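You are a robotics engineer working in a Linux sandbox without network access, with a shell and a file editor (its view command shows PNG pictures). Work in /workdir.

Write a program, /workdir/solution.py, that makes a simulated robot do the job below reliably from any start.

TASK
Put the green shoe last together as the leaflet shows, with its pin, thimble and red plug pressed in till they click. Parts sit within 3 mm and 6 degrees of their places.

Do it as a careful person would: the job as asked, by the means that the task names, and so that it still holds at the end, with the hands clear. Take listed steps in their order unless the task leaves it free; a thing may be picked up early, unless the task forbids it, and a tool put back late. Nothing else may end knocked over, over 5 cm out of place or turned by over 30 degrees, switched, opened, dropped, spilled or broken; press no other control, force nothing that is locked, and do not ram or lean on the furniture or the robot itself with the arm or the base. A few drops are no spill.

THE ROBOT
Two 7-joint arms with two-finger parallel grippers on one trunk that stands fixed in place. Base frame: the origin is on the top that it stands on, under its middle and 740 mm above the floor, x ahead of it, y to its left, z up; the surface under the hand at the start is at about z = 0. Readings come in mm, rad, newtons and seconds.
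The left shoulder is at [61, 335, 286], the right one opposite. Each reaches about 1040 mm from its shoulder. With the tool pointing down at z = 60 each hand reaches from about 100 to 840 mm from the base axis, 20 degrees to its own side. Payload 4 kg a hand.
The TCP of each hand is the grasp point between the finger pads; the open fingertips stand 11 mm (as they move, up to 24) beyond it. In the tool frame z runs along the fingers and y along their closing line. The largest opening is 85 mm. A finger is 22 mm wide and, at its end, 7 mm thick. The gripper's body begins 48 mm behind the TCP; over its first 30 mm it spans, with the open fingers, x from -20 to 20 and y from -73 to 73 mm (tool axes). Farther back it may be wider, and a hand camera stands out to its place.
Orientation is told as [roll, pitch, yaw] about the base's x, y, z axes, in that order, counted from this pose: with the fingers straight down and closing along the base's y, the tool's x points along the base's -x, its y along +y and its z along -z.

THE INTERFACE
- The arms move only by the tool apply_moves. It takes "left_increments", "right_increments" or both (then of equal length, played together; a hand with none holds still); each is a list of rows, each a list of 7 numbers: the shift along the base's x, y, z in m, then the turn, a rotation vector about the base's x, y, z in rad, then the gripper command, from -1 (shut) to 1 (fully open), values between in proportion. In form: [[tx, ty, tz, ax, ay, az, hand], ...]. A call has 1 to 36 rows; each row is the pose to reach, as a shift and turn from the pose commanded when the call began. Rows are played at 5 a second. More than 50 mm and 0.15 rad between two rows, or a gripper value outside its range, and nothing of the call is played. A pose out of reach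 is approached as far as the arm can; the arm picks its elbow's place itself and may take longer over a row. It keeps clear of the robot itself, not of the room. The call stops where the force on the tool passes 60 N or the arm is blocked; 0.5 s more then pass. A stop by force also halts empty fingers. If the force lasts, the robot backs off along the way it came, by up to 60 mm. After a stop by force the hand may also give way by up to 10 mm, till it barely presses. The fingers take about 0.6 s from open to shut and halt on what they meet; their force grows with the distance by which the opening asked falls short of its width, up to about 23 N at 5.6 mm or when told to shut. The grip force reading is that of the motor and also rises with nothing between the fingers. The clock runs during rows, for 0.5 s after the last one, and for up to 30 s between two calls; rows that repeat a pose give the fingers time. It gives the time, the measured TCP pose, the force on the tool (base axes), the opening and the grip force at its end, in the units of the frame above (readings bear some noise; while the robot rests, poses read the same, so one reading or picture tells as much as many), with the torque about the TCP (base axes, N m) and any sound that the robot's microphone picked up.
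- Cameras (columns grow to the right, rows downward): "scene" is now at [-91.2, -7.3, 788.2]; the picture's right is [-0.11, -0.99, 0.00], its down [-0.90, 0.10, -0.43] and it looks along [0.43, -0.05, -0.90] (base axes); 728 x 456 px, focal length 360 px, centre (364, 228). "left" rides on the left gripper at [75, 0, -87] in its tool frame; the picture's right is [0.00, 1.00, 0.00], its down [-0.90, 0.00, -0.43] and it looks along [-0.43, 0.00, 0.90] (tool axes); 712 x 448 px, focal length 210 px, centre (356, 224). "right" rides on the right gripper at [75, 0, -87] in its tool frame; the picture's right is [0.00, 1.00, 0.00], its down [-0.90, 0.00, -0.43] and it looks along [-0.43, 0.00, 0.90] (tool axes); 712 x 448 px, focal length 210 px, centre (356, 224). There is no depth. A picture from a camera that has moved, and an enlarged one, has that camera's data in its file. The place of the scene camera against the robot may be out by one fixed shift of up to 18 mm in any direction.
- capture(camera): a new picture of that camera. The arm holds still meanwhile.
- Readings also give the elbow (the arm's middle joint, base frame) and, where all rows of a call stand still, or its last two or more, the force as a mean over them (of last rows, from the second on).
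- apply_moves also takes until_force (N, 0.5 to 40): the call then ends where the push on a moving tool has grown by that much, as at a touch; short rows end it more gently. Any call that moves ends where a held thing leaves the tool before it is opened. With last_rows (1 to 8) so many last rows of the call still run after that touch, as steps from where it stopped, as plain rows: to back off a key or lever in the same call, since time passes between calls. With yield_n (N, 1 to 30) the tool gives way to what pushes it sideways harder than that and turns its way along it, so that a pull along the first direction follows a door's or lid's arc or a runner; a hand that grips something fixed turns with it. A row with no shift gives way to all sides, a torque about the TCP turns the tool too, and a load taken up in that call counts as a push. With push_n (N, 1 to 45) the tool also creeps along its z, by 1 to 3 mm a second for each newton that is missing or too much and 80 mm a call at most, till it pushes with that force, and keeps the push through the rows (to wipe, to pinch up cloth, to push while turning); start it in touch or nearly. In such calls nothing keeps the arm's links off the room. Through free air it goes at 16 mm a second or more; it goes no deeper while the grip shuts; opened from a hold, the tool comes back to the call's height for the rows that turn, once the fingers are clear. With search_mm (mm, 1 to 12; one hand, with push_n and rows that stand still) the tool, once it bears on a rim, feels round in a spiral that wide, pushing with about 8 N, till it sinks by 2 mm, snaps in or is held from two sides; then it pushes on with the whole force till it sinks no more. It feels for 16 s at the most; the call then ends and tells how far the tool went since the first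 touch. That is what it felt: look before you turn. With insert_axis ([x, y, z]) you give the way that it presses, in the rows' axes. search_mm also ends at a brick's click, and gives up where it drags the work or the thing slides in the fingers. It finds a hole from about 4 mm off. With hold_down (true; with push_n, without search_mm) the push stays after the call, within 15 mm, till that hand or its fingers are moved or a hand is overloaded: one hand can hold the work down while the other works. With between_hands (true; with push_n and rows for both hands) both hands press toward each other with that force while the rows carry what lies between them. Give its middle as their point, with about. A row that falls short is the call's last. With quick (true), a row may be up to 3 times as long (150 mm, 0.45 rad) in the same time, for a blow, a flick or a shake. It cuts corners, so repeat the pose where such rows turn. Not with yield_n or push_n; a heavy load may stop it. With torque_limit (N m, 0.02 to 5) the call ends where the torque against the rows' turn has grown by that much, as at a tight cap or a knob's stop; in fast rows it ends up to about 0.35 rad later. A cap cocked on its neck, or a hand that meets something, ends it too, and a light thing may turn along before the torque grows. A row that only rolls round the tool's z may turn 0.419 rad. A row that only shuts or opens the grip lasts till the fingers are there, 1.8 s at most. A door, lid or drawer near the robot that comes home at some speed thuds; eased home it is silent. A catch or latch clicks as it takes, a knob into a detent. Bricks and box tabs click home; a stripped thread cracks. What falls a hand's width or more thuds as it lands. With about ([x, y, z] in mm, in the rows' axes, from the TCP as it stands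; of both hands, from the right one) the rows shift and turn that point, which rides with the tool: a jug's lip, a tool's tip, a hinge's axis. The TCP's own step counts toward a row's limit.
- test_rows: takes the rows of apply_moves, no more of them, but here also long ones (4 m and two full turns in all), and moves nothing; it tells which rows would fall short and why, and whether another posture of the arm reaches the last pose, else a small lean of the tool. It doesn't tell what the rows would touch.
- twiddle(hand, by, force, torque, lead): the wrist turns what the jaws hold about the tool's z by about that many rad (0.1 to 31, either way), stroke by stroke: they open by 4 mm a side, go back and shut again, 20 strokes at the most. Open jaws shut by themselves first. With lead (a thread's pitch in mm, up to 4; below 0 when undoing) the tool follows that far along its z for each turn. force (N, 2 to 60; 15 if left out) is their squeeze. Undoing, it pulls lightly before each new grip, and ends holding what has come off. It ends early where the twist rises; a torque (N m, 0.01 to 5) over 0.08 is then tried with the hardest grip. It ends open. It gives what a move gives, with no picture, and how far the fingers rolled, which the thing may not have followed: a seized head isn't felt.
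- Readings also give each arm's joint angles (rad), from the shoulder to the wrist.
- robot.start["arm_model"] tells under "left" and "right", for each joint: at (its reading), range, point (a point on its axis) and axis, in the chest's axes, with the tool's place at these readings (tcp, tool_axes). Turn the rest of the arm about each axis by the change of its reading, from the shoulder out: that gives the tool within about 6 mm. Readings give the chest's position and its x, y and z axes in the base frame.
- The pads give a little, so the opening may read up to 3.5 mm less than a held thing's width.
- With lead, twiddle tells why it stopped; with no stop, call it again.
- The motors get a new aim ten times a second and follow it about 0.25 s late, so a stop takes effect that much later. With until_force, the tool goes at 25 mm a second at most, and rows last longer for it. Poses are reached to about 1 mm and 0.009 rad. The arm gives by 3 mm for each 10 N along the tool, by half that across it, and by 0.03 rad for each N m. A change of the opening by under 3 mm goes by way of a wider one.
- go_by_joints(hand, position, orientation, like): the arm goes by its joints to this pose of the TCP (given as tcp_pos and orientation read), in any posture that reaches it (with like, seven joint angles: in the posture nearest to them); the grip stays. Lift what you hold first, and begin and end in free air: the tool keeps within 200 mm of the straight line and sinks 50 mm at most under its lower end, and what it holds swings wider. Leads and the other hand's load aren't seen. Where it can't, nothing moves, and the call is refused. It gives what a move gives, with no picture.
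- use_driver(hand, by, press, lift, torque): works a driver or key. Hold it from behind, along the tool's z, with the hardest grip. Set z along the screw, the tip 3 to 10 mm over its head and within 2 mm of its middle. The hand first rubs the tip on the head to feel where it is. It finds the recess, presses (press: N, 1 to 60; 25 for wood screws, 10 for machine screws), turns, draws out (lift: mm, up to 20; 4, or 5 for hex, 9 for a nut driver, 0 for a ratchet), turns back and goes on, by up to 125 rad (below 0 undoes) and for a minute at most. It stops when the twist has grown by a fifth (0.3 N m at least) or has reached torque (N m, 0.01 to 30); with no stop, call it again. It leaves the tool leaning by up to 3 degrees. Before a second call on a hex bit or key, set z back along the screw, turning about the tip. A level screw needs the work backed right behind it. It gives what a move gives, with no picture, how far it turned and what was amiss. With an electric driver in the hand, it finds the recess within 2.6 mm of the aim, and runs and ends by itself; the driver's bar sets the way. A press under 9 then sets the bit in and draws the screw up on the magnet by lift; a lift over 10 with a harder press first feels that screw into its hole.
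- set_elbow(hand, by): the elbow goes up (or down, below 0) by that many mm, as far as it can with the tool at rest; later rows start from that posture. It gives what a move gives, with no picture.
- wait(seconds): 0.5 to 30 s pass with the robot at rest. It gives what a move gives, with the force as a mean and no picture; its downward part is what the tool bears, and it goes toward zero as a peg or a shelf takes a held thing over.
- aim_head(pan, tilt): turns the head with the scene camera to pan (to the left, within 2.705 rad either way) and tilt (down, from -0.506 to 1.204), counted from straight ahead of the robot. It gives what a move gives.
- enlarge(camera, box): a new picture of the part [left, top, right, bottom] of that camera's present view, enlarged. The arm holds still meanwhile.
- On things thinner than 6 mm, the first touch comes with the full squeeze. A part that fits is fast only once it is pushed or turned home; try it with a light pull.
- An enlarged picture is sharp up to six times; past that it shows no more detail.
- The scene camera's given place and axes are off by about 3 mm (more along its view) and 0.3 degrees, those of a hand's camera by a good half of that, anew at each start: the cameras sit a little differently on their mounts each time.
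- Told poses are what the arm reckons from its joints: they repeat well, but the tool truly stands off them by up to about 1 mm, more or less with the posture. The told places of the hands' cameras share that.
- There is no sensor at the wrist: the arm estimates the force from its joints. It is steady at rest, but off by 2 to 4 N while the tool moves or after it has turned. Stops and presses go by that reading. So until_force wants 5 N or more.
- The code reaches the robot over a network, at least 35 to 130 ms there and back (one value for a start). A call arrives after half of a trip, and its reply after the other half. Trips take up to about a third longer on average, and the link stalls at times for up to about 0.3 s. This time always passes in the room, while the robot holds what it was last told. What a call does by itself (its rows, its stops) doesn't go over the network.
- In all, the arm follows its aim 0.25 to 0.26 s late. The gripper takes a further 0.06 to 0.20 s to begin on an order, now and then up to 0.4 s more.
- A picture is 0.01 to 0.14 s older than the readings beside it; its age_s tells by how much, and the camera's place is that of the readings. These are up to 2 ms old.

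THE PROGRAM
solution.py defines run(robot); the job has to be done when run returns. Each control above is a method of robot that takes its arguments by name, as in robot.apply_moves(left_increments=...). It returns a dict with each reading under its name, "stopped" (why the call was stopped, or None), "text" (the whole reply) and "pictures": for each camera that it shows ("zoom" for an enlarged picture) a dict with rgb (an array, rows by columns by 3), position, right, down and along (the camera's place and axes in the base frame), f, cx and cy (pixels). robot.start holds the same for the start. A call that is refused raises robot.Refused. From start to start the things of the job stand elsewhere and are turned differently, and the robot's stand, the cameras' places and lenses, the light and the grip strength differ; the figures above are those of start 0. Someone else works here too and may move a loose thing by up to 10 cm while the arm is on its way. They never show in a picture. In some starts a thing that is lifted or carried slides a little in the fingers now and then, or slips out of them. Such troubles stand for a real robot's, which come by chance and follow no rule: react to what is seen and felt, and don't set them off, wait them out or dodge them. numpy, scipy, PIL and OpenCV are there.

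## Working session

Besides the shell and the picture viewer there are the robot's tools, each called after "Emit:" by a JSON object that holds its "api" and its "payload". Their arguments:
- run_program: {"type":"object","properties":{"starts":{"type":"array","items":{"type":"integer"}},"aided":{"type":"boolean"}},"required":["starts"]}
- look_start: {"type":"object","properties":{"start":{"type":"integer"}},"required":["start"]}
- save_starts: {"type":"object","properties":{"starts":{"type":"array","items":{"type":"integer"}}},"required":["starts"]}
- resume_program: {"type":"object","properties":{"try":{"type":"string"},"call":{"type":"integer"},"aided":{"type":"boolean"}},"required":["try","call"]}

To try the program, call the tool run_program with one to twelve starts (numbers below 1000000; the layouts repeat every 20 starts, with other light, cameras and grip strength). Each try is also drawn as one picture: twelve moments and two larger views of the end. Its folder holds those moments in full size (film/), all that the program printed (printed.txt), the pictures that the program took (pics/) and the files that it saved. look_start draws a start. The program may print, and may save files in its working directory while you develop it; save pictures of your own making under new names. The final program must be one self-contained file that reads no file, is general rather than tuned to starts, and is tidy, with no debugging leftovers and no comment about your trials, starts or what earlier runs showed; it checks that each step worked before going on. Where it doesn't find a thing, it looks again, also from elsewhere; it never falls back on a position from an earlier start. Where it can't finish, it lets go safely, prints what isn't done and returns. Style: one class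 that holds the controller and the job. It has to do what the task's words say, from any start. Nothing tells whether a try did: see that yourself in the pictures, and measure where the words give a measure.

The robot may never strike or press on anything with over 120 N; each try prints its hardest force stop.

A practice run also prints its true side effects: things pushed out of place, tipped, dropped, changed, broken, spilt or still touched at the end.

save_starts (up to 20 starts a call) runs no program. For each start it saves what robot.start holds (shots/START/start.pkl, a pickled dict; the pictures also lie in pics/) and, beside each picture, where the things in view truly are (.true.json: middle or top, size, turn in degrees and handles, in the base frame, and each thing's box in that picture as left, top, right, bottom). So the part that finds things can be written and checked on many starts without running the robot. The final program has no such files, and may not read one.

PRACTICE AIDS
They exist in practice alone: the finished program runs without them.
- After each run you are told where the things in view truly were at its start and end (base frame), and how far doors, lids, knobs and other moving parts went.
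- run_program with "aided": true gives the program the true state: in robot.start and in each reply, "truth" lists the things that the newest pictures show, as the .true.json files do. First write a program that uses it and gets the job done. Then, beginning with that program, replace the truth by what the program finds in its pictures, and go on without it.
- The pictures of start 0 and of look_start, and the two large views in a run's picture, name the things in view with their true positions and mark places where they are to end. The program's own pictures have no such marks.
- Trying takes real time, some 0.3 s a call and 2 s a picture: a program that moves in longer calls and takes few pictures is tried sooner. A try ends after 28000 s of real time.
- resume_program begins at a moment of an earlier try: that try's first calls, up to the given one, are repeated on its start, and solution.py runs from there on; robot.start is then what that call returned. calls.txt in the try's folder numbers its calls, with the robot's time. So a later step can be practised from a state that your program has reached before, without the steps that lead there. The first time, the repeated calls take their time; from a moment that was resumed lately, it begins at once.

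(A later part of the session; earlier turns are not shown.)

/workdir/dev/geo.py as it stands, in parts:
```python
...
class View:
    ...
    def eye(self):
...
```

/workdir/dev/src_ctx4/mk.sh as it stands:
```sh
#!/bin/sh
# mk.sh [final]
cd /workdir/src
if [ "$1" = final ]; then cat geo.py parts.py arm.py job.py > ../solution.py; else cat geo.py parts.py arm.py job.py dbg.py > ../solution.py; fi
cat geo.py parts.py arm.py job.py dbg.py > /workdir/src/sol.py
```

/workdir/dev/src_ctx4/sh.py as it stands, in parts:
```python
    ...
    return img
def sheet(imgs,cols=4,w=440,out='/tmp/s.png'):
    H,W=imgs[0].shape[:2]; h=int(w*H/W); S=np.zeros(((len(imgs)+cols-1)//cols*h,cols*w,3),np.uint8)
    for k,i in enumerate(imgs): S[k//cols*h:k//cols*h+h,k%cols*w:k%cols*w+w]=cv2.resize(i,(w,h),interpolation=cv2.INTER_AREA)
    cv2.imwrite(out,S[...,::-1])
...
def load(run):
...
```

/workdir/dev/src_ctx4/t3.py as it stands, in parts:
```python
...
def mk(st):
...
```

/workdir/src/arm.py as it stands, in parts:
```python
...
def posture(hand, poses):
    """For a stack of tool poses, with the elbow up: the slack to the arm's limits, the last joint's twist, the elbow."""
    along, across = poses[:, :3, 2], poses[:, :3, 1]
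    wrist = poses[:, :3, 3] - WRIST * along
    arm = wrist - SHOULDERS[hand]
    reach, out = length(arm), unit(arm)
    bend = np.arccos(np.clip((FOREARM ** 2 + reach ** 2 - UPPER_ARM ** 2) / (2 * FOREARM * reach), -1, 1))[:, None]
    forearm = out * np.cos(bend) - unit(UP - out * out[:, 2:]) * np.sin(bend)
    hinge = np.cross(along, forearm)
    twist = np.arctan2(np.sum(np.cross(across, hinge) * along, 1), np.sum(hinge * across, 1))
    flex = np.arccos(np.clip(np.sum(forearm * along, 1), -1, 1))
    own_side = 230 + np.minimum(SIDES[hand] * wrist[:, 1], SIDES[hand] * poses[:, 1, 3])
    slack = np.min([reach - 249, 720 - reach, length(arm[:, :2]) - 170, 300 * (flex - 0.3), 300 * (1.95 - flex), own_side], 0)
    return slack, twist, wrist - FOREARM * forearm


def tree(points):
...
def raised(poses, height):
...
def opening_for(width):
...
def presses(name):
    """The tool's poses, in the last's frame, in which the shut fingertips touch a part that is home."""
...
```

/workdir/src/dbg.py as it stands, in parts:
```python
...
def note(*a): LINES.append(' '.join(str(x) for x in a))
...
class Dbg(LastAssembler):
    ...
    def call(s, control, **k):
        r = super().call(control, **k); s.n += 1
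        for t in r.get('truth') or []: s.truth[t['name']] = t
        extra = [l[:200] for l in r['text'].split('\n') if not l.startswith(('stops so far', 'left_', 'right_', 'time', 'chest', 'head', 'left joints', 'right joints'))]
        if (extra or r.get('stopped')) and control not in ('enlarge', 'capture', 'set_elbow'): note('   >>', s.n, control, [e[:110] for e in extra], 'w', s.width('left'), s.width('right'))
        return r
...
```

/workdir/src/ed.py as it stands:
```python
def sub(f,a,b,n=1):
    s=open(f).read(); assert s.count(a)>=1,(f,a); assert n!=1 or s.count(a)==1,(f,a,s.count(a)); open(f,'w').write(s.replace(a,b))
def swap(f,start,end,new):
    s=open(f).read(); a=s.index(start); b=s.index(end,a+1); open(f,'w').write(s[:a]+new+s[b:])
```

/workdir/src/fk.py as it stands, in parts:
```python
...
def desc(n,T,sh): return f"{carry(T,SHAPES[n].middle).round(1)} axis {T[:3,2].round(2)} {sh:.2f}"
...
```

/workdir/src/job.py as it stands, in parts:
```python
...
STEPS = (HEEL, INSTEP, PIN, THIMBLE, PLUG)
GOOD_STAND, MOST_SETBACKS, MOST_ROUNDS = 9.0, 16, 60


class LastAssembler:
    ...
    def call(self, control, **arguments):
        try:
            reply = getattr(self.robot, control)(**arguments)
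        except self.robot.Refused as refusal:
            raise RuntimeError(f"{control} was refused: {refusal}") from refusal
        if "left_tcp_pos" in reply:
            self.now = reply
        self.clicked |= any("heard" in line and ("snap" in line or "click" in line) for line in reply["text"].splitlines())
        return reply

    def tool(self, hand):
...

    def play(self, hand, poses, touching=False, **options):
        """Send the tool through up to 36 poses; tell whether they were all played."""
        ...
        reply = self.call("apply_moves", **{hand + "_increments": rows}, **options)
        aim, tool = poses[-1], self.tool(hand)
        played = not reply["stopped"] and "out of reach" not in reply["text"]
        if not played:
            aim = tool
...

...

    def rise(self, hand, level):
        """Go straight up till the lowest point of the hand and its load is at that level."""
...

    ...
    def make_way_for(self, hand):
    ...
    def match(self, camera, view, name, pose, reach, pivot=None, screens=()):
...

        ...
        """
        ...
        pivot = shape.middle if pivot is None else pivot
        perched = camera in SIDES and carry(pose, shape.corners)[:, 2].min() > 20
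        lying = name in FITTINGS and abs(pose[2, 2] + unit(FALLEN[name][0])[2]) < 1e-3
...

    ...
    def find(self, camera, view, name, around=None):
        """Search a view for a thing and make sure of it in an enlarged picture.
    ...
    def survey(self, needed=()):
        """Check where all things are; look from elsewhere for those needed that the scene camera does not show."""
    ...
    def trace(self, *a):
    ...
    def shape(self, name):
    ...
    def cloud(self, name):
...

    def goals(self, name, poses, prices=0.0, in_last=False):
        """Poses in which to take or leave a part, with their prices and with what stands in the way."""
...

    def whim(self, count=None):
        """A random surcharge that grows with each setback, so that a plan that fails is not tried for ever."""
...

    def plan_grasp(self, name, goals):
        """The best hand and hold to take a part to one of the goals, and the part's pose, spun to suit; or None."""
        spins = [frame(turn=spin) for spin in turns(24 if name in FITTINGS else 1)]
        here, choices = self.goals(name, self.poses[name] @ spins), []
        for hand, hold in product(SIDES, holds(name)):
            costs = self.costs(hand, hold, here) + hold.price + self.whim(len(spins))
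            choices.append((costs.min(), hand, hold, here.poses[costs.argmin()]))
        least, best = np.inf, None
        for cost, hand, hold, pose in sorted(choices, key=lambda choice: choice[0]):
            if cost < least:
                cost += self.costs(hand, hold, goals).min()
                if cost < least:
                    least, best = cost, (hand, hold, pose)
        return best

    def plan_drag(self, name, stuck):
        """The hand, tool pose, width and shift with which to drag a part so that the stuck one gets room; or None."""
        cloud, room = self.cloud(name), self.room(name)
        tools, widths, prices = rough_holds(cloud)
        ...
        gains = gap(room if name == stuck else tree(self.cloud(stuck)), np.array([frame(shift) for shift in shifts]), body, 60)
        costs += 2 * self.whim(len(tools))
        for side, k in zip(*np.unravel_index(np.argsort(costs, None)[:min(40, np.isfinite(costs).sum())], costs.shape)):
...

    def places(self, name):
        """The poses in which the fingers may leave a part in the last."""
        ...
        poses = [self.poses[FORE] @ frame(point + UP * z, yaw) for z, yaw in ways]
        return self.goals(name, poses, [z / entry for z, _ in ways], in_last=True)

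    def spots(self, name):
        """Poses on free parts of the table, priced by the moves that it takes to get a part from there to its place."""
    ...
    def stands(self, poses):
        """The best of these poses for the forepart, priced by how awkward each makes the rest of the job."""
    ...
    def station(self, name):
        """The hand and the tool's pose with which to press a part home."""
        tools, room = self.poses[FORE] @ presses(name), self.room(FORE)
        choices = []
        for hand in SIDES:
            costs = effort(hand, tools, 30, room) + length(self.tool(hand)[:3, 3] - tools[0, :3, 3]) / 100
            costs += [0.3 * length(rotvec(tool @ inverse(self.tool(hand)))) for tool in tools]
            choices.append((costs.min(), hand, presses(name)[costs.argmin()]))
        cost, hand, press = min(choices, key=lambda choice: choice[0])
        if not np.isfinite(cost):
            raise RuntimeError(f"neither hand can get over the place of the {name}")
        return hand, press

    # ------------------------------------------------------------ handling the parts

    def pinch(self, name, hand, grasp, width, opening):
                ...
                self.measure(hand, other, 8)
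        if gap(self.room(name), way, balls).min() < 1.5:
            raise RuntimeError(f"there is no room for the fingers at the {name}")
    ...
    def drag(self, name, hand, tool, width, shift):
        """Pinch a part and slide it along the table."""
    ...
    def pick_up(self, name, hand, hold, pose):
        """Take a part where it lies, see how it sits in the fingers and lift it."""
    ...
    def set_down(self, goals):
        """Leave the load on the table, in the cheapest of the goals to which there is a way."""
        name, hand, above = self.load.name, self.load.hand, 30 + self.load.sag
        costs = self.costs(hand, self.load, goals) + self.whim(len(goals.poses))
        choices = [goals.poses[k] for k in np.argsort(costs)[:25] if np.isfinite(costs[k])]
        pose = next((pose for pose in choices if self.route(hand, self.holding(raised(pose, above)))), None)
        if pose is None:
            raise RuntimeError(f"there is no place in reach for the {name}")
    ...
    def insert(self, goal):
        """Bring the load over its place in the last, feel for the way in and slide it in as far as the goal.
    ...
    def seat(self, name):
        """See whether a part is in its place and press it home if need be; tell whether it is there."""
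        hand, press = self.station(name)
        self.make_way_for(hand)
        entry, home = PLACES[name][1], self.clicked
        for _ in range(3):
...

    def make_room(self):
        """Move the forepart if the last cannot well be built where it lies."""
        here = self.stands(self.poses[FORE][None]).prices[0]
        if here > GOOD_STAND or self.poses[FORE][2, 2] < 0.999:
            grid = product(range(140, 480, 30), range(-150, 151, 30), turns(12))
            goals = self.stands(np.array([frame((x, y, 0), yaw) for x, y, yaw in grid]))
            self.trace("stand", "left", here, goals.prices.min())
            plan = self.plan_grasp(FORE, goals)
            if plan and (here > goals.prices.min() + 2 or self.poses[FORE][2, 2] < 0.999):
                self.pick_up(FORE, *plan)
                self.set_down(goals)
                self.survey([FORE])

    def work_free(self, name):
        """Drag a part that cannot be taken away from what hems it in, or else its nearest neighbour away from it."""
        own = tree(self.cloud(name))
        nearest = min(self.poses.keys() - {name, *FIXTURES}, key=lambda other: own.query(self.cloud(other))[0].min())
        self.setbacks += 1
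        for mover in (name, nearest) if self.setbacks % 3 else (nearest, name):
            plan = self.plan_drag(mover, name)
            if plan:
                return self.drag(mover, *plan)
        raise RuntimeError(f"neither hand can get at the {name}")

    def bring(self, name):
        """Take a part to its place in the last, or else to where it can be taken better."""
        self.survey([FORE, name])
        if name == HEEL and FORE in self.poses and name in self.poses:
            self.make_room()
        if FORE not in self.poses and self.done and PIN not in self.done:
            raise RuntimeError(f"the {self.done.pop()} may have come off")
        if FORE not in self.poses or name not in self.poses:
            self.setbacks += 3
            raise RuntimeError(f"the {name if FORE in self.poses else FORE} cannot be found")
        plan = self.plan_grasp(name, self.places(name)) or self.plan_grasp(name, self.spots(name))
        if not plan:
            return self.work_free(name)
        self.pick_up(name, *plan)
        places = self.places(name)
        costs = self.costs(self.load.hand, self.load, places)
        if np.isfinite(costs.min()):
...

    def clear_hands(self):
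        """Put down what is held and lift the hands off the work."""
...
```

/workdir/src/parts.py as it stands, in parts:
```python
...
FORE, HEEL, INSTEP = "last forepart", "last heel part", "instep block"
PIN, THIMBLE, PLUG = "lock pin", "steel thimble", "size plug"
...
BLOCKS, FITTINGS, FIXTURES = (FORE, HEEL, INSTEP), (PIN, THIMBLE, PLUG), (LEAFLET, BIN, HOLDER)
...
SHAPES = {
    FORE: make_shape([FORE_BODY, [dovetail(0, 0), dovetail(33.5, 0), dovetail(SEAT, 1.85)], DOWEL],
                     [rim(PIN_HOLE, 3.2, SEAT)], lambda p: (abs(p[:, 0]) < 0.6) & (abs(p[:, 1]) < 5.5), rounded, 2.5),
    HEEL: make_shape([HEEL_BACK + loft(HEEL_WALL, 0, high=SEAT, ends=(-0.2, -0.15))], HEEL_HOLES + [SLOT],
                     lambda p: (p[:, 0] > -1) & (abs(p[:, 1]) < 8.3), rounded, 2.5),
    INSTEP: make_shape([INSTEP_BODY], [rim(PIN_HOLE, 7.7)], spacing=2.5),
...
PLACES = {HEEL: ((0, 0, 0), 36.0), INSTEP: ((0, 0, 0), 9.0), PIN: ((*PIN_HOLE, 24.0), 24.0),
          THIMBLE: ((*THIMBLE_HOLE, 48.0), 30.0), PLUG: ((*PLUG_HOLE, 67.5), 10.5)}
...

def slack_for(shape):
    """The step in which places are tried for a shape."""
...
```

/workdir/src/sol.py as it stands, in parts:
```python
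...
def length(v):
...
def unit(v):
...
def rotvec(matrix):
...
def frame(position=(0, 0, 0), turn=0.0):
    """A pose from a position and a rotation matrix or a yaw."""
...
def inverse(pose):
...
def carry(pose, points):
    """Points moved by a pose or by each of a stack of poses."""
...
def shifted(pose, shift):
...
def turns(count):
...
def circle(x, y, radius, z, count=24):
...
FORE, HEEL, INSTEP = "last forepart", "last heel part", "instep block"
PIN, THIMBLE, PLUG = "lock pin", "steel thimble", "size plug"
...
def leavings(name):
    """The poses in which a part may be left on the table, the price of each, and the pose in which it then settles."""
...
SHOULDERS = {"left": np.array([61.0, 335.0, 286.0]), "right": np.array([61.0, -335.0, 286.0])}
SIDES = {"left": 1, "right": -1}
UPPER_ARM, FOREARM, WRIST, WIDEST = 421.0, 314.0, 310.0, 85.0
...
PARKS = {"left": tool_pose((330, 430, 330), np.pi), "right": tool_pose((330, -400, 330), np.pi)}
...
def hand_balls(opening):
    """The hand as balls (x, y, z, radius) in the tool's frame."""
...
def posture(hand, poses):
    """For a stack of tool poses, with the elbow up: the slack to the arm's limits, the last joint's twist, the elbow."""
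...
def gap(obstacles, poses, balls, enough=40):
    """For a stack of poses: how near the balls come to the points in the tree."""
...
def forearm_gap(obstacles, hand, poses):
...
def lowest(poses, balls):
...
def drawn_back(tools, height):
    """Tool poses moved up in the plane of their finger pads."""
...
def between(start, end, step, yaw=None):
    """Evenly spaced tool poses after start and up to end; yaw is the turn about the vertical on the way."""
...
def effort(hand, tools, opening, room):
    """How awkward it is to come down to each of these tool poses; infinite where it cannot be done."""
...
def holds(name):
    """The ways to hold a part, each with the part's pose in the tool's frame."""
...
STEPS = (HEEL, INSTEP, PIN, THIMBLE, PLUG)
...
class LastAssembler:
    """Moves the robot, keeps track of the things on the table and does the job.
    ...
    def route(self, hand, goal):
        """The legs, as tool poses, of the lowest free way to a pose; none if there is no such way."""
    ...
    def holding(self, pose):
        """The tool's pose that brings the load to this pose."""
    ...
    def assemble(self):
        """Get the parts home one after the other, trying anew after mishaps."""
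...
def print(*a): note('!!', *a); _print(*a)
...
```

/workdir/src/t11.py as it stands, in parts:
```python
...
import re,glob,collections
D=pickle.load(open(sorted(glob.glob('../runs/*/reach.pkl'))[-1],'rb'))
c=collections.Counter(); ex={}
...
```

```bash
cd /workdir/src; cat > t12.py <<'EOF'
from fk import *
import re,glob,collections
D=pickle.load(open(sorted(glob.glob('../runs/*/reach.pkl'))[-1],'rb'))
img=np.full((460,1500,3),255,np.uint8)
def px(p,h): return (int((0 if h=='left' else 750)+375-p[1]),int(400-p[0]))
stat=collections.Counter()
for d in D:
    T=d['T']; t=d['text'] or 'noroute'
    kind='ok' if 'every row' in t else 'body' if 'body' in t else 'arm' if 'other arm' in t else 'joint' if 'joint' in t else 'noroute'
    col=dict(ok=(190,190,190),body=(255,0,0),arm=(0,0,255),joint=(0,170,0),noroute=(255,160,0))[kind]
    th=1
    if kind in('body','arm','joint'):
        rows=[int(x) for x in re.search(r'row ([\d, ]+)',t).group(1).replace(' ','').split(',') if x]; n=len(d['way'])
        where='end' if n in rows else 'way'; stat[kind,where]+=1; th=2 if where=='end' else 1
    w=T[:3,3]-60*T[:3,2]; c=T[:3,3]+14*T[:3,0]
    cv2.circle(img,px(T[:3,3],d['hand']),3,col,-1); cv2.line(img,px(T[:3,3],d['hand']),px(w,d['hand']),col,th)
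for h in SIDES:
    cv2.circle(img,px((0,0),h),50,(0,0,0),1)
    for sh in SHOULDERS.values(): cv2.circle(img,px(sh,h),50,(0,0,0),1)
cv2.imwrite('/tmp/s.png',img[...,::-1]); print(stat)
EOF
python3 t12.py
```

```text
Counter({('body', 'end'): 32, ('body', 'way'): 19, ('joint', 'end'): 7, ('arm', 'end'): 5, ('joint', 'way'): 4, ('arm', 'way'): 1})
```

View /tmp/s.png

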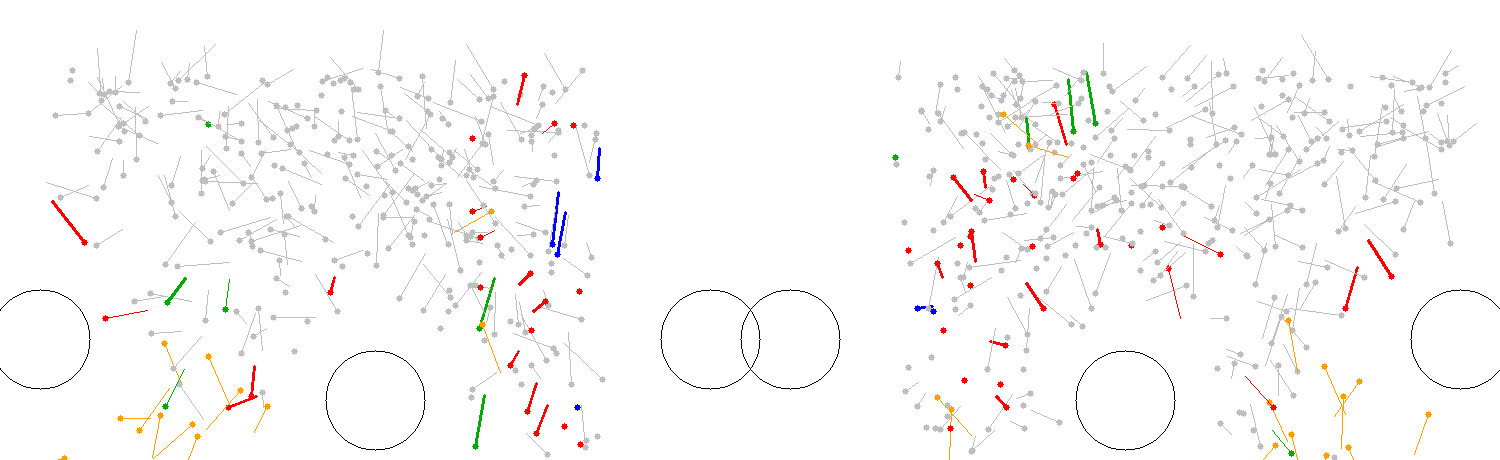

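```bash
cd /workdir/src; cat >> fk.py <<'EOF'
class Plan(LastAssembler):
    def __init__(s,poses,done=()):
        s.poses=dict(poses); s.done=list(done); s.load=None; s.aims=dict(PARKS); s.setbacks=0; s.dice=np.random.default_rng(0); s.let_go_at={}
        s.openings=dict.fromkeys(SIDES,WIDEST); s.tests=0
        s.now={h+'_joint angles':[0]*6+[-SIDES[h]*posture(h,PARKS[h][None])[1][0]] for h in SIDES}
    def width(s,h): return s.openings[h]
    def tool(s,h): return s.aims[h]
    def call(s,c,**k): s.tests+=1; return dict(text='')
EOF
cat > t13.py <<'EOF'
from fk import *
L=load('019_start82'); l=[x for x in L if x['tag']=='over scene'][-1]; s=Plan(l['poses'])
room=s.room()
for h in holds(FORE):
    T=s.poses[FORE]@inverse(h.held); e=effort('right',T[None],85,s.room(FORE))[0]
    H=drawn_back(T,105-lowest(T[None],hand_balls(75.5))[0]+60*max(0,-T[2,0]))
    print(np.degrees(np.arcsin(T[2,0])).round(),(-T[:2,2]).round(1),round(e,1),posture('right',np.array([T,H]))[0].round(),bool(s.route('right',H)) if np.isfinite(e) else '')
D=pickle.load(open('../runs/020_start82/reach.pkl','rb')); s=Plan({}); room=s.room()
for d in [d for d in D if not d['routed']][:26:2]:
    H=drawn_back(d['T'],100); w=between(PARKS[d['hand']],H,30)
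    print(d['hand'],d['T'][:3,3].round(),np.degrees(np.arcsin(H[2,0])).round(),'slack end',posture(d['hand'],H[None])[0].round(),'way',posture(d['hand'],w)[0].min().round(),'gap end',gap(room,H[None],hand_balls(85)).round(),'way',gap(room,w,hand_balls(85)).min().round())
EOF
python3 t13.py
```

```text
-30.0 [ 0.5 -0.1] inf [-57. -15.] 
-15.0 [ 0.2 -0.1] inf [-101.  -41.] 
0.0 [-0. -0.] inf [-113.  -56.] 
15.0 [-0.2  0.1] inf [-87. -41.] 
30.0 [-0.5  0.1] inf [-36. -11.] 
45.0 [-0.7  0.2] 4.8 [24. 26.] False
-45.0 [-0.7  0.2] 3.4 [24. 37.] False
-30.0 [-0.5  0.1] inf [-36.   3.] 
-15.0 [-0.2  0.1] inf [-87. -30.] 
-0.0 [-0. -0.] inf [-113.  -56.] 
15.0 [ 0.2 -0.1] inf [-101.  -52.] 
30.0 [ 0.5 -0.1] inf [-57. -31.] 
right [  -2. -145.   22.] -45.0 slack end [37.] way -156.0 gap end [40.] way -27.0
right [ -35. -167.  100.] -60.0 slack end [131.] way -162.0 gap end [40.] way -21.0
left [ 189. -116.   22.] 45.0 slack end [18.] way -85.0 gap end [40.] way 40.0
left [ 56. 210. 100.] 45.0 slack end [74.] way -106.0 gap end [23.] way -12.0
left [-16. 215.  35.] -45.0 slack end [61.] way -154.0 gap end [39.] way -37.0
right [-10. 173. 100.] 60.0 slack end [46.] way -39.0 gap end [40.] way -52.0
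right [  80. -163.   22.] 60.0 slack end [26.] way -143.0 gap end [39.] way -21.0
left [-24. 183.  22.] 60.0 slack end [18.] way -82.0 gap end [38.] way -34.0
left [ 43. 166.  22.] 60.0 slack end [133.] way -97.0 gap end [40.] way -12.0
right [  3. 188. 100.] 60.0 slack end [42.] way -74.0 gap end [40.] way -38.0
right [ -48. -223.   35.] 30.0 slack end [38.] way -164.0 gap end [40.] way -37.0
left [ -6. 107.  35.] 30.0 slack end [36.] way -129.0 gap end [30.] way -11.0
left [-58. 310. 100.] 60.0 slack end [50.] way 23.0 gap end [1.] way -18.0
```

```bash
cd /workdir/src; cat > t13.py <<'EOF'
from fk import *
L=load('019_start82'); l=[x for x in L if x['tag']=='over scene'][-1]; s=Plan(l['poses'])
room=s.room(); h=holds(FORE)[6]
T=s.poses[FORE]@inverse(h.held); H=drawn_back(T,105-lowest(T[None],hand_balls(75.5))[0]+60*max(0,-T[2,0]))
w=between(PARKS['right'],H,30); np.set_printoptions(precision=0)
print(H[:3,3]); print(posture('right',w)[0]); print(gap(room,w,hand_balls(85))); print(forearm_gap(room,'right',w))
wr=w[:,:3,3]-WRIST*w[:,:3,2]; print(length(wr-SHOULDERS['right']))
EOF
python3 t13.py
```

```text
[  82. -207.  165.]
[ 90.  73.  56.  39.  23.   7.  -9. -25. -40. -54. -67. -78. -88. -94. -97. -96. -91. -83. -73. -61. -48. -34. -20. -12.  -8.  -3.   3.  10.  18.  28.  37.]
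[ 40.  40.  40.  40.  40.  40.  40.  40.  40.  40.  40.  37.  27.  18.  10.   3.  -3.  -9. -12. -15. -13. -13. -13. -13. -11. -11.  -7.  -3.   2.   7.  14.]
[inf inf inf inf inf inf inf inf inf inf inf inf inf inf inf inf inf inf inf inf inf inf inf inf inf inf inf inf inf inf inf]
[435. 420. 406. 392. 378. 364. 351. 338. 325. 313. 302. 291. 280. 271. 262. 255. 248. 242. 238. 235. 234. 233. 234. 237. 241. 246. 252. 259. 267. 277. 286.]
```

```bash
cd /workdir/src && python3 - <<'EOF'
from ed import *
J='job.py'
sub('arm.py','''    slack = np.min([reach - 249, 720 - reach, length(arm[:, :2]) - 170, 300 * (flex - 0.3), 300 * (1.95 - flex), own_side], 0)
''','''    slack = np.min([reach - 249, 720 - reach, length(arm[:, :2]) - 170, wrist[:, 0] + 30, own_side,
                    300 * (flex - 0.3), 300 * (1.95 - flex)], 0)
''')
sub('parts.py','''def slack_for(''','''def is_perched(shape, pose):
    """Whether a thing is higher up than the table and the holder, and so rests on the last."""
    return carry(pose, shape.corners)[:, 2].min() > 20


def slack_for(''')
sub(J,'''perched = camera in SIDES and carry(pose, shape.corners)[:, 2].min() > 20''','''perched = camera in SIDES and is_perched(shape, pose)''')
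swap(J,'''    def play(self''','''        aim, tool = poses[-1], self.tool(hand)''','''    def increments(self, hand, poses):
        aim, grip = self.aims[hand], 2 * self.openings[hand] / WIDEST - 1
        rows = [np.r_[(pose[:3, 3] - aim[:3, 3]) / 1000, rotvec(pose @ inverse(aim)), grip].tolist() for pose in poses]
        return {hand + "_increments": rows}

    def play(self, hand, poses, touching=False, **options):
        """Send the tool through up to 36 poses; tell whether they were all played."""
        reply = self.call("apply_moves", **self.increments(hand, poses), **options)
''')
sub(J,'''    def rise(self''','''    def reaches(self, hand, tool, height=100):
        """Whether there is a free way to that height over a tool pose, and the robot says that it can go on down."""
        legs = self.route(hand, raised(tool, height))
        if not legs:
            return False
        way = np.vstack(legs)
        poses = [*way[::-(len(way) // 28 + 1)][::-1], *between(way[-1], tool, 30)]
        return "fall short" not in self.call("test_rows", **self.increments(hand, poses))["text"]

    def rise(self''')
swap(J,'''    def goals(self''','''    def whim(''','''    def goals(self, name, poses, prices=0.0, on_last=False, inserting=False):
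        """Poses in which to take or leave a part, with their prices and with what stands in the way."""
        return SimpleNamespace(poses=np.array(poses), prices=np.zeros(len(poses)) + prices, inserting=inserting,
                               room=self.room(name, FORE if on_last else name),
                               last=tree(self.cloud(FORE)) if on_last else None)

    def costs(self, hand, hold, goals):
        """What each of the goals costs with the part held thus; infinite where it cannot be done."""
        tools, balls = goals.poses @ inverse(hold.held), hand_balls(hold.width + 8)
        good = (tools[:, 2, 2] < -0.45) & (abs(tools[:, 2, 1]) < 0.5)
        good[good] = lowest(tools[good], balls) > 0.4
        costs = goals.prices.copy()
        if goals.last:
            good[good] = gap(goals.last, tools[good], balls, 3) > 1.2
        if goals.inserting:
            costs += 2 * np.maximum(0, -tools[:, 2, 0])
            if hold.name in BLOCKS:
                good &= tools[:, :3, 0] @ self.poses[FORE][:3, 0] > 0.5
            if hold.name != PIN:
                good &= tools[:, 2, 2] < -0.8
        if good.any():
            costs[good] += effort(hand, tools[good], opening_for(hold.width), goals.room)
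        return np.where(good, costs, np.inf)

    def cheapest(self, hand, hold, goals, height=100, tries=6):
        """The cheapest of the goals that the hand really reaches with the part held thus, and its cost."""
        costs, tools = self.costs(hand, hold, goals) + self.whim(len(goals.poses)), goals.poses @ inverse(hold.held)
        for _ in range(tries):
            k = costs.argmin()
            if np.isfinite(costs[k]) and self.reaches(hand, tools[k], height):
                return goals.poses[k], costs[k]
            costs[length((tools - tools[k])[:, :3].reshape(-1, 12) * np.tile((60, 60, 60, 1), 3)) < 40] = np.inf
        return None, np.inf

''')
swap(J,'''    def plan_grasp(''','''    def plan_drag(''','''    def plan_grasp(self, name, goals):
        """The best hand and hold to take a part to one of the goals, and the part's pose, spun to suit; or None."""
        spins = [frame(turn=spin) for spin in turns(24 if name in FITTINGS else 1)]
        here = self.goals(name, self.poses[name] @ spins, on_last=is_perched(SHAPES[name], self.poses[name]))
        choices = [(self.costs(hand, hold, here).min(), hold.price + self.whim(), hand, hold)
                   for hand, hold in product(SIDES, holds(name))]
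        bounds = [(taking + price + self.costs(hand, hold, goals).min(), price, hand, hold)
                  for taking, price, hand, hold in choices if np.isfinite(taking)]
        least, best = np.inf, None
        for bound, price, hand, hold in sorted(bounds, key=lambda one: one[0]):
            if bound < least - self.setbacks:
                pose, taking = self.cheapest(hand, hold, here, tries=3)
                cost = taking + price + (self.cheapest(hand, hold, goals, tries=3)[1] if np.isfinite(taking) else 0)
                if cost < least:
                    least, best = cost, (hand, hold, pose)
        return best

''')
swap(J,'''        costs += 2 * self.whim(len(tools))''','''    def places(''','''        inward = shifts @ unit((WORK_MIDDLE - cloud.mean(0)) * (1, 1, 0))
        shifts = [shifts[k] for k in np.argsort(-gains - 0.4 * inward) if gains[k] > 25][:8]
        costs += 2 * self.whim(len(tools))
        for side, k in zip(*np.unravel_index(np.argsort(costs, None)[:min(60, np.isfinite(costs).sum())], costs.shape)):
            hand = list(SIDES)[side]
            for shift in shifts if self.reaches(hand, tools[k]) else ():
                way = np.array([frame(step * shift) for step in steps])
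                free = gap(room, way, body, 5)
                if free.min() > free[0] - 0.5 and np.isfinite(effort(hand, way @ tools[k], widths[k] + 10, room)).all():
                    return hand, tools[k], widths[k], shift
        return None

''')
sub(J,'''for z, _ in ways], in_last=True)''','''for z, _ in ways], on_last=True, inserting=True)''')
swap(J,'''        choices = []
        for hand in SIDES:
            costs = effort(hand, tools, 30''','''    # ------------------------------------------------------------ handling''','''        choices = []
        for hand in SIDES:
            costs = effort(hand, tools, 30, room) + length(self.tool(hand)[:3, 3] - tools[0, :3, 3]) / 100
            costs += [0.3 * length(rotvec(tool @ inverse(self.tool(hand)))) for tool in tools]
            choices += [(cost, hand, k) for k, cost in enumerate(costs) if np.isfinite(cost)]
        for _, hand, k in sorted(choices):
            self.make_way_for(hand)
            if self.reaches(hand, tools[k], PLACES[name][1] + 25):
                return hand, presses(name)[k]
        raise RuntimeError(f"neither hand can get over the place of the {name}")

''')
sub(J,'''        hand, press = self.station(name)
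        self.make_way_for(hand)
''','''        hand, press = self.station(name)
''')
sub(J,'''way, balls).min() < 1.5:''','''way, balls).min() < 0.7:''')
swap(J,'''        costs = self.costs(hand, self.load, goals) + self.whim''','''        if pose is None:''','''        pose = self.cheapest(hand, self.load, goals, above, tries=15)[0]
''')
swap(J,'''    def make_room(''','''    def clear_hands(''','''    def make_room(self):
        """Move the forepart if the last cannot well be built where it lies; tell whether it was moved."""
        here = self.stands(self.poses[FORE][None]).prices[0] if self.poses[FORE][2, 2] > 0.999 else np.inf
        if here < GOOD_STAND:
            return False
        grid = product(range(140, 480, 30), range(-150, 151, 30), turns(12))
        goals = self.stands(np.array([frame((x, y, 0), yaw) for x, y, yaw in grid]))
        self.trace("stand", "left", here, goals.prices.min())
        if here < goals.prices.min() + 2:
            return False
        plan = self.plan_grasp(FORE, goals)
        if plan:
            self.pick_up(FORE, *plan)
            self.set_down(goals)
        elif here > BAD_STAND:
            self.work_free(FORE)
        return bool(plan) or here > BAD_STAND

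    def work_free(self, name):
        """Drag a part that cannot be taken away from what hems it in, or else its nearest neighbour away from it."""
        own, movers = tree(self.cloud(name)), [name]
        gaps = {other: own.query(self.cloud(other))[0].min() for other in self.poses.keys() - {name, *FIXTURES}}
        if gaps and min(gaps.values()) < 60 and not is_perched(self.shape(name), self.poses[name]):
            movers.append(min(gaps, key=gaps.get))
        self.setbacks += 1
        for mover in movers if self.setbacks % 3 else movers[::-1]:
            plan = self.plan_drag(mover, name)
            if plan:
                return self.drag(mover, *plan)
        raise RuntimeError(f"neither hand can get at the {name}")

    def bring(self, name):
        """Take a part to its place in the last, or else do what gets it nearer to that."""
        self.survey([FORE, name])
        if FORE not in self.poses and self.done and PIN not in self.done:
            raise RuntimeError(f"the {self.done.pop()} may have come off")
        if FORE not in self.poses or name not in self.poses:
            self.setbacks += 3
            raise RuntimeError(f"the {name if FORE in self.poses else FORE} cannot be found")
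        if name == HEEL and self.make_room():
            return
        places = self.places(name)
        if not any(np.isfinite(self.costs(hand, hold, places)).any() for hand, hold in product(SIDES, holds(name))):
            return self.work_free(FORE)
        plan = self.plan_grasp(name, places) or self.plan_grasp(name, self.spots(name))
        if not plan:
            return self.work_free(name)
        self.pick_up(name, *plan)
        goal = self.cheapest(self.load.hand, self.load, self.places(name))[0]
        if goal is None:
            return self.set_down(self.spots(name))
        self.clicked = False
        self.insert(goal)

''')
sub(J,'''GOOD_STAND, MOST_SETBACKS, MOST_ROUNDS = 9.0, 16, 60
''','''WORK_MIDDLE = np.array([280.0, 0.0, 0.0])
GOOD_STAND, BAD_STAND = 9.0, 22.0
MOST_SETBACKS, MOST_ROUNDS = 16, 60
''')
sub('dbg.py',"'capture', 'set_elbow'):","'capture', 'set_elbow', 'test_rows'):")
sub('dbg.py',"        return r\n","        if control == 'test_rows' and 'fall short' in r['text']: note('   ??', s.n, k and list(k)[0][0], r['text'][r['text'].find('(row'):][:60])\n        return r\n")
EOF
./mk.sh; cat plan0.py | head -40; cat mc.py
```

```text
from t3 import *
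def simulate(s,names,out):
    def desc(n,hand,hold,pose):
        T=pose@inverse(hold.held); e=effort(hand,T[None],opening_for(hold.width),s.room(n))[0]
        return f"{n.split()[-1][:4] if n!=HEEL else 'heel'} {hand[0]} w{hold.width:.0f} t{np.degrees(np.arcsin(T[2,0])):.0f} {e:.1f}"
    for n in names:
        if n not in s.poses: out.append(n+' unseen'); continue
        for k in range(6):
            t=time.time()
            plan=s.plan_grasp(n,s.places(n)) or s.plan_grasp(n,s.spots(n))
            if not plan: out.append('NOPLAN '+n); return False
            d=desc(n,*plan); hand,hold,grasp=plan
            pl=s.places(n); c=s.costs(hand,hold,pl)
            if np.isfinite(c.min()):
                T=pl.poses[c.argmin()]@inverse(hold.held)
                out.append(d+f'>{c.min():.1f} t{np.degrees(np.arcsin(T[2,0])):.0f} ({time.time()-t:.0f}s)'); break
            old=s.poses.pop(n); g=s.spots(n); c=s.costs(hand,hold,g); p=g.poses[c.argmin()]
            T=p@inverse(hold.held)
            ways=leavings(n); j=c.argmin()%len(ways); s.poses[n]=p@inverse(ways[j][0])@ways[j][2]
            out.append(d+f' down {c.min():.1f} way{j} t{np.degrees(np.arcsin(T[2,0])):.0f} ({time.time()-t:.0f}s)')
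        else: out.append('STUCK'); return False
        del s.poses[n]; s.station(n); s.done.append(n)
    return True
def room_for(s,out):
    t=time.time(); here=s.stands(s.poses[FORE][None]).prices[0]
    if here>GOOD_STAND:
        grid = product(range(140, 480, 30), range(-150, 151, 30), turns(12))
        goals = s.stands(np.array([frame((x, y, 0), yaw) for x, y, yaw in grid])); best=goals.prices.min()
        out.append(f'here {here:.1f} best {best:.1f} ({time.time()-t:.0f}s)')
        plan=s.plan_grasp(FORE,goals)
        if plan and here>best+2:
            c=s.costs(plan[0],plan[1],goals); s.poses[FORE]=goals.poses[c.argmin()]; out.append(f'fore {plan[0][0]} {goals.prices[c.argmin()]:.1f}')
    else: out.append(f'here {here:.1f}')
if __name__=='__main__':
  for st in (eval(sys.argv[1]) if len(sys.argv)>1 else range(20)):
    s=mk(st); out=[str(st)]
    try:
        room_for(s,out); simulate(s,(HEEL,INSTEP)+FITTINGS,out)
    except RuntimeError as e: out.append('!!!! '+str(e))
    print(' | '.join(out),flush=True)
from plan0 import *
# fittings lying or standing against the leaflet, the bin or the last
rng=np.random.default_rng(int(sys.argv[1])); tally={}
for trial in range(int(sys.argv[2])):
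    st=int(rng.integers(20)); s=mk(st); out=[]
    if BIN not in s.poses or LEAFLET not in s.poses: continue
    room_for(s,out)
    n=FITTINGS[rng.integers(3)]; s.done=[HEEL,INSTEP]+list(FITTINGS[:FITTINGS.index(n)])
    for d in s.done: s.poses.pop(d,None)
    s.poses.pop(n,None)
    S=SHAPES[n]; k=rng.integers(len(FALLEN[n])+3); down=([-UP]+FALLEN[n]+[FALLEN[n][0]]*2)[k]
    ob=[LEAFLET,BIN,FORE,FORE][rng.integers(4)]
    a=carry(s.poses[FORE],(-50,0,0))+np.r_[rng.normal(size=2)*90,0]; cl=s.cloud(ob); cl=cl[cl[:,2]<30]; b=cl[rng.integers(len(cl))]*(1,1,0)
    room=s.room(); yaw=rng.uniform(0,2*np.pi); last=None
    for f in np.linspace(0,1,400):
        p=frame(a+f*(b-a),yaw)@laid(S,down)
        if gap(room,p[None],as_balls(S.cloud[::5]))[0]<(2.5 if ob!=FORE else 1.5): break
        last=p
    if last is None: continue
    s.poses[n]=last; out=[]
    t=time.time(); how='NONE'
    near=min(s.poses.keys()-{n},key=lambda o: tree(s.cloud(o)).query(s.cloud(n))[0].min())
    for mover in (n,FORE):
        plan=s.plan_drag(mover,n)
        if plan: how='self' if mover==n else 'last'; break
    if not plan and s.plan_grasp(n,s.spots(n)): how='grasp'
    print(st,n,'|',near,np.round(down,1),carry(last,S.middle).round(),how,(float(plan[2]),float(np.degrees(np.arcsin(plan[1][2,0])).round())) if plan else '',round(time.time()-t),flush=True)
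```

```bash
cd /workdir/src && python3 - <<'EOF'
from ed import *
J='job.py'
swap(J,'''    def cheapest(''','''    def whim(''','''    def cheapest(self, hand, hold, goals, height=100, tries=3):
        """The cheapest of the goals that the hand really reaches with the part held thus; or None."""
        costs, tools = self.costs(hand, hold, goals) + self.whim(len(goals.poses)), goals.poses @ inverse(hold.held)
        marks = carry(tools, 80 * np.eye(3))
        for _ in range(tries):
            k = costs.argmin()
            if np.isfinite(costs[k]) and self.reaches(hand, tools[k], height):
                return goals.poses[k]
            costs[length(marks - marks[k]).max(1) < 40] = np.inf
        return None

''')
swap(J,'''        choices = [(self.costs(hand, hold, here).min()''','''    def plan_drag(''','''        choices = []
        for hand, hold in product(SIDES, holds(name)):
            cost = self.costs(hand, hold, here).min() + hold.price + self.whim()
            if np.isfinite(cost):
                choices.append((cost + self.costs(hand, hold, goals).min(), hand, hold))
        for cost, hand, hold in sorted(choices, key=lambda choice: choice[0]):
            pose = self.cheapest(hand, hold, here) if np.isfinite(cost) else None
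            if pose is not None and self.cheapest(hand, hold, goals) is not None:
                return hand, hold, pose
        return None

''')
sub(J,"goals, above, tries=15)[0]","goals, above, tries=15)")
sub(J,"self.places(name))[0]","self.places(name), tries=6)")
sub(J,'''        if here < goals.prices.min() + 2:
            return False
''','''        goals.prices[goals.prices > here - 2] = np.inf
        if np.isinf(goals.prices).all():
            return False
''')
EOF
./mk.sh; cat > plan1.py <<'EOF'
from fk import *
import t3,time
class Sim(Plan):
    """Plans the job without moving."""
    def survey(s,n=()): pass
    def clear_hands(s): pass
    def make_way_for(s,h): pass
    def trace(s,*a): pass
    def pick_up(s,n,hand,hold,pose):
        T=pose@inverse(hold.held); s.out.append(f"{n.split()[-1][:4] if n!=HEEL else 'heel'} {hand[0]} w{hold.width:.0f} t{np.degrees(np.arcsin(T[2,0])):.0f}")
        del s.poses[n]; s.load=SimpleNamespace(name=n,hand=hand,width=hold.width,held=hold.held,sag=0); s.aims[hand]=raised(T,25); s.openings[hand]=hold.width; s.sync()
    def sync(s): s.now={h+'_joint angles':[0]*6+[-SIDES[h]*posture(h,s.aims[h][None])[1][0]] for h in SIDES}
    def back(s): s.load=None; s.aims=dict(PARKS); s.openings=dict.fromkeys(SIDES,WIDEST); s.sync()
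    def set_down(s,g):
        n=s.load.name; p=s.cheapest(s.load.hand,s.load,g,30,15); s.back()
        if p is None: raise KeyError('no place')
        ways=leavings(n); w=min(ways,key=lambda w: abs(w[0][2]-p[2]).sum()); s.poses[n]=p@inverse(w[0])@w[2]; s.out[-1]+=' down'
    def insert(s,g):
        n=s.load.name; s.out[-1]+=' IN'; ok=s.route(s.load.hand,s.holding(raised(g,50))); s.back()
        if not ok: raise KeyError('no route in')
        s.let_go_at[n]=g
    def seat(s,n): s.station(n); return True
    def drag(s,n,hand,T,w,shift): s.out.append(f"DRAG {n[-6:]} {hand[0]} w{w:.0f} {shift[:2].round()}"); s.poses[n]=shifted(s.poses[n],shift)
import sol
sol.print=lambda *a: cur.out.append('!!'+a[0][13:])
def go(poses,done=(),steps=None):
    global cur
    s=cur=Sim(poses,done); s.out=[]; t=time.time()
    try: s.assemble()
    except KeyError as e: s.out.append('KEY '+str(e))
    return s, ('OK ' if len(s.done)==5 else 'FAIL ')+' | '.join(s.out)[:330]+f' ({time.time()-t:.0f}s {s.tests}t)'
if __name__=='__main__':
    if sys.argv[1]=='log':
        l=load(sys.argv[2])[int(sys.argv[3])]; print(go(l['poses'],STEPS[:l['stage']-1] if 'stage' in l else l['done'])[1])
    else:
        for st in eval(sys.argv[1]): print(st,go(t3.mk(st).poses)[1],flush=True)
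EOF
python3 - <<'EOF'
from fk import *
for r in ('019_start82','019_start80'):
    L=load(r); print([k for k,l in enumerate(L) if l['tag']=='over scene'])
EOF
python3 plan1.py log 019_start82 -1
```

```text
[0, 20, 25, 26, 27, 28, 29, 31, 32, 33, 34, 35, 36, 37, 38, 39, 40]
[0, 18, 23, 34, 45, 49, 58, 69, 84, 97, 108, 118, 121, 130, 133, 143, 146, 154, 157, 167, 170, 176, 179, 190, 193]
OK fore l w76 t-15 down | heel l w59 t0 IN | bloc l w48 t0 IN | pin r w13 t15 IN | thim l w18 t0 IN | plug r w14 t0 IN (3s 23t)
```

```bash
cd /workdir/src && cat > t14.py <<'EOF'
import plan1
from plan1 import *
def strict(s,hand,tool,height=100):
    return SIDES[hand]*tool[1,3]>-110 and LastAssembler.reaches(s,hand,tool,height)
Sim.reaches=strict
print(go(load('019_start82')[-1]['poses'])[1])
L=load('019_start80')
for k,l in enumerate(L):
    if k>118 and l['tag']=='measure e plug' and l['hand']!='scene':
        p=dict(l['poses']); p[PLUG]=l['T']; print(k,desc(PLUG,l['T'],0),go(p,STEPS[:4])[1])
EOF
python3 t14.py | cut -c1-250 | head -14; python3 plan1.py "range(20)" | cut -c1-220
```

```text
FAIL DRAG repart r w68 [35. 35.] | heel l w59 t0 down | heel r w59 t15 IN | !! neither hand can get over the place of the last heel part. | !! neither hand can get over the place of the last heel part. | !! neither hand can get over the place of the 
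129 [246.4 -26.3  80.1] axis [-0.3   0.33  0.9 ] 0.00 OK plug r w14 t4 IN (0s 4t)
142 [197.4 -12.1  81. ] axis [-0.26  0.35  0.9 ] 0.00 OK plug r w14 t4 IN (0s 4t)
153 [233.1 -47.7  81.2] axis [-0.27  0.35  0.9 ] 0.00 OK plug r w14 t4 IN (0s 4t)
165 [184.2 -35.8  80.1] axis [-0.24  0.37  0.9 ] 0.00 OK plug r w14 t4 IN (0s 4t)
175 [142.  -10.7  80.2] axis [-0.25  0.37  0.9 ] 0.00 OK plug r w14 t4 IN (0s 4t)
189 [102.8  12.2  80.7] axis [-0.26  0.36  0.89] 0.00 FAIL !! neither hand can get at the size plug. | !! neither hand can get at the size plug. | !! neither hand can get at the size plug. | !! neither hand can get at the size plug. | !! neither hand
201 [99.6 40.6  6.5] axis [-0. -0.  1.] 0.00 OK DRAG e plug l w16 [ 43. -25.] | plug l w14 t-15 IN (5s 5t)
203 [79.9 37.4 78. ] axis [-0.42  0.18  0.89] 0.00 FAIL !! neither hand can get at the size plug. | !! neither hand can get at the size plug. | !! neither hand can get at the size plug. | !! neither hand can get at the size plug. | !! neither hand ca
0 OK fore l w76 t0 down | heel l w59 t15 IN | bloc r w48 t0 IN | pin r w13 t0 IN | thim r w18 t0 IN | plug r w14 t-15 IN (6s 23t)
1 OK heel l w59 t0 IN | bloc l w48 t-15 IN | pin r w13 t0 IN | thim r w18 t-15 IN | plug r w14 t0 IN (2s 20t)
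2 OK fore l w76 t0 down | heel l w59 t0 IN | bloc l w48 t0 IN | pin l w13 t0 IN | thim l w18 t0 IN | plug r w14 t0 IN (4s 23t)
3 OK fore r w76 t-30 down | heel l w59 t0 IN | bloc l w48 t-15 down | bloc l w48 t0 IN | pin r w13 t0 IN | thim r w18 t0 IN | plug r w14 t-30 IN (25s 26t)
4 OK fore l w76 t0 down | heel r w59 t0 IN | bloc r w48 t0 IN | pin l w13 t0 IN | thim l w18 t-15 IN | plug l w14 t0 IN (7s 23t)
5 FAIL fore l w76 t0 down | heel l w59 t-15 IN | bloc l w48 t-15 IN | !! the lock pin cannot be found. | !! the lock pin cannot be found. | !! the lock pin cannot be found. | !! the lock pin cannot be found. (3s 11t)
6 OK fore r w76 t-15 down | heel r w59 t15 IN | bloc r w48 t0 IN | pin l w13 t0 IN | thim r w18 t0 IN | plug r w14 t0 IN (6s 23t)
7 FAIL fore r w76 t0 down | heel r w59 t0 IN | bloc l w48 t15 IN | pin l w13 t-15 IN | thim r w18 t0 IN | !! the size plug cannot be found. | !! the size plug cannot be found. | !! the size plug cannot be found. | !! the
8 OK heel r w59 t0 IN | bloc l w48 t-45 down | bloc l w48 t0 IN | pin l w13 t0 IN | thim r w18 t-15 IN | plug r w14 t-30 IN (34s 23t)
9 OK heel r w59 t0 IN | bloc l w48 t-30 IN | pin l w13 t0 IN | thim l w18 t0 IN | plug r w14 t-30 IN (7s 20t)
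10 OK heel l w59 t0 IN | bloc r w48 t0 IN | pin l w13 t0 IN | thim r w18 t-15 IN | plug l w14 t0 IN (3s 20t)
11 OK fore l w76 t0 down | heel l w59 t15 IN | bloc r w48 t0 IN | pin r w13 t-15 IN | thim r w18 t0 IN | plug r w14 t0 IN (5s 23t)
12 OK fore r w76 t0 down | heel l w59 t0 IN | bloc r w48 t0 IN | pin r w13 t0 IN | thim l w18 t0 IN | plug l w14 t0 IN (5s 23t)
13 OK fore r w76 t-15 down | heel r w59 t15 IN | bloc r w48 t0 IN | pin r w13 t0 IN | thim r w18 t0 IN | plug r w14 t-30 IN (6s 23t)
14 OK fore l w76 t-15 down | heel r w59 t0 IN | bloc l w48 t30 IN | pin l w13 t0 IN | thim l w18 t0 IN | plug l w14 t0 IN (6s 23t)
15 OK heel l w59 t0 IN | bloc l w48 t-30 IN | pin r w13 t0 IN | thim r w18 t0 IN | plug r w14 t-15 IN (3s 20t)
16 OK heel l w59 t0 IN | bloc l w48 t0 IN | pin r w13 t0 IN | thim r w18 t-15 IN | plug r w14 t0 IN (3s 20t)
17 OK heel r w59 t0 IN | bloc l w48 t-30 IN | pin r w13 t0 IN | thim r w18 t-15 IN | plug r w14 t0 IN (4s 20t)
18 OK fore l w76 t0 down | heel r w59 t0 IN | bloc l w48 t0 IN | pin r w13 t0 IN | thim l w18 t0 IN | plug r w14 t-15 IN (5s 23t)
19 OK fore l w76 t0 down | heel r w59 t0 IN | bloc l w48 t-15 down | bloc r w48 t0 IN | pin l w13 t0 IN | thim r w18 t15 IN | plug r w14 t0 IN (32s 26t)
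```

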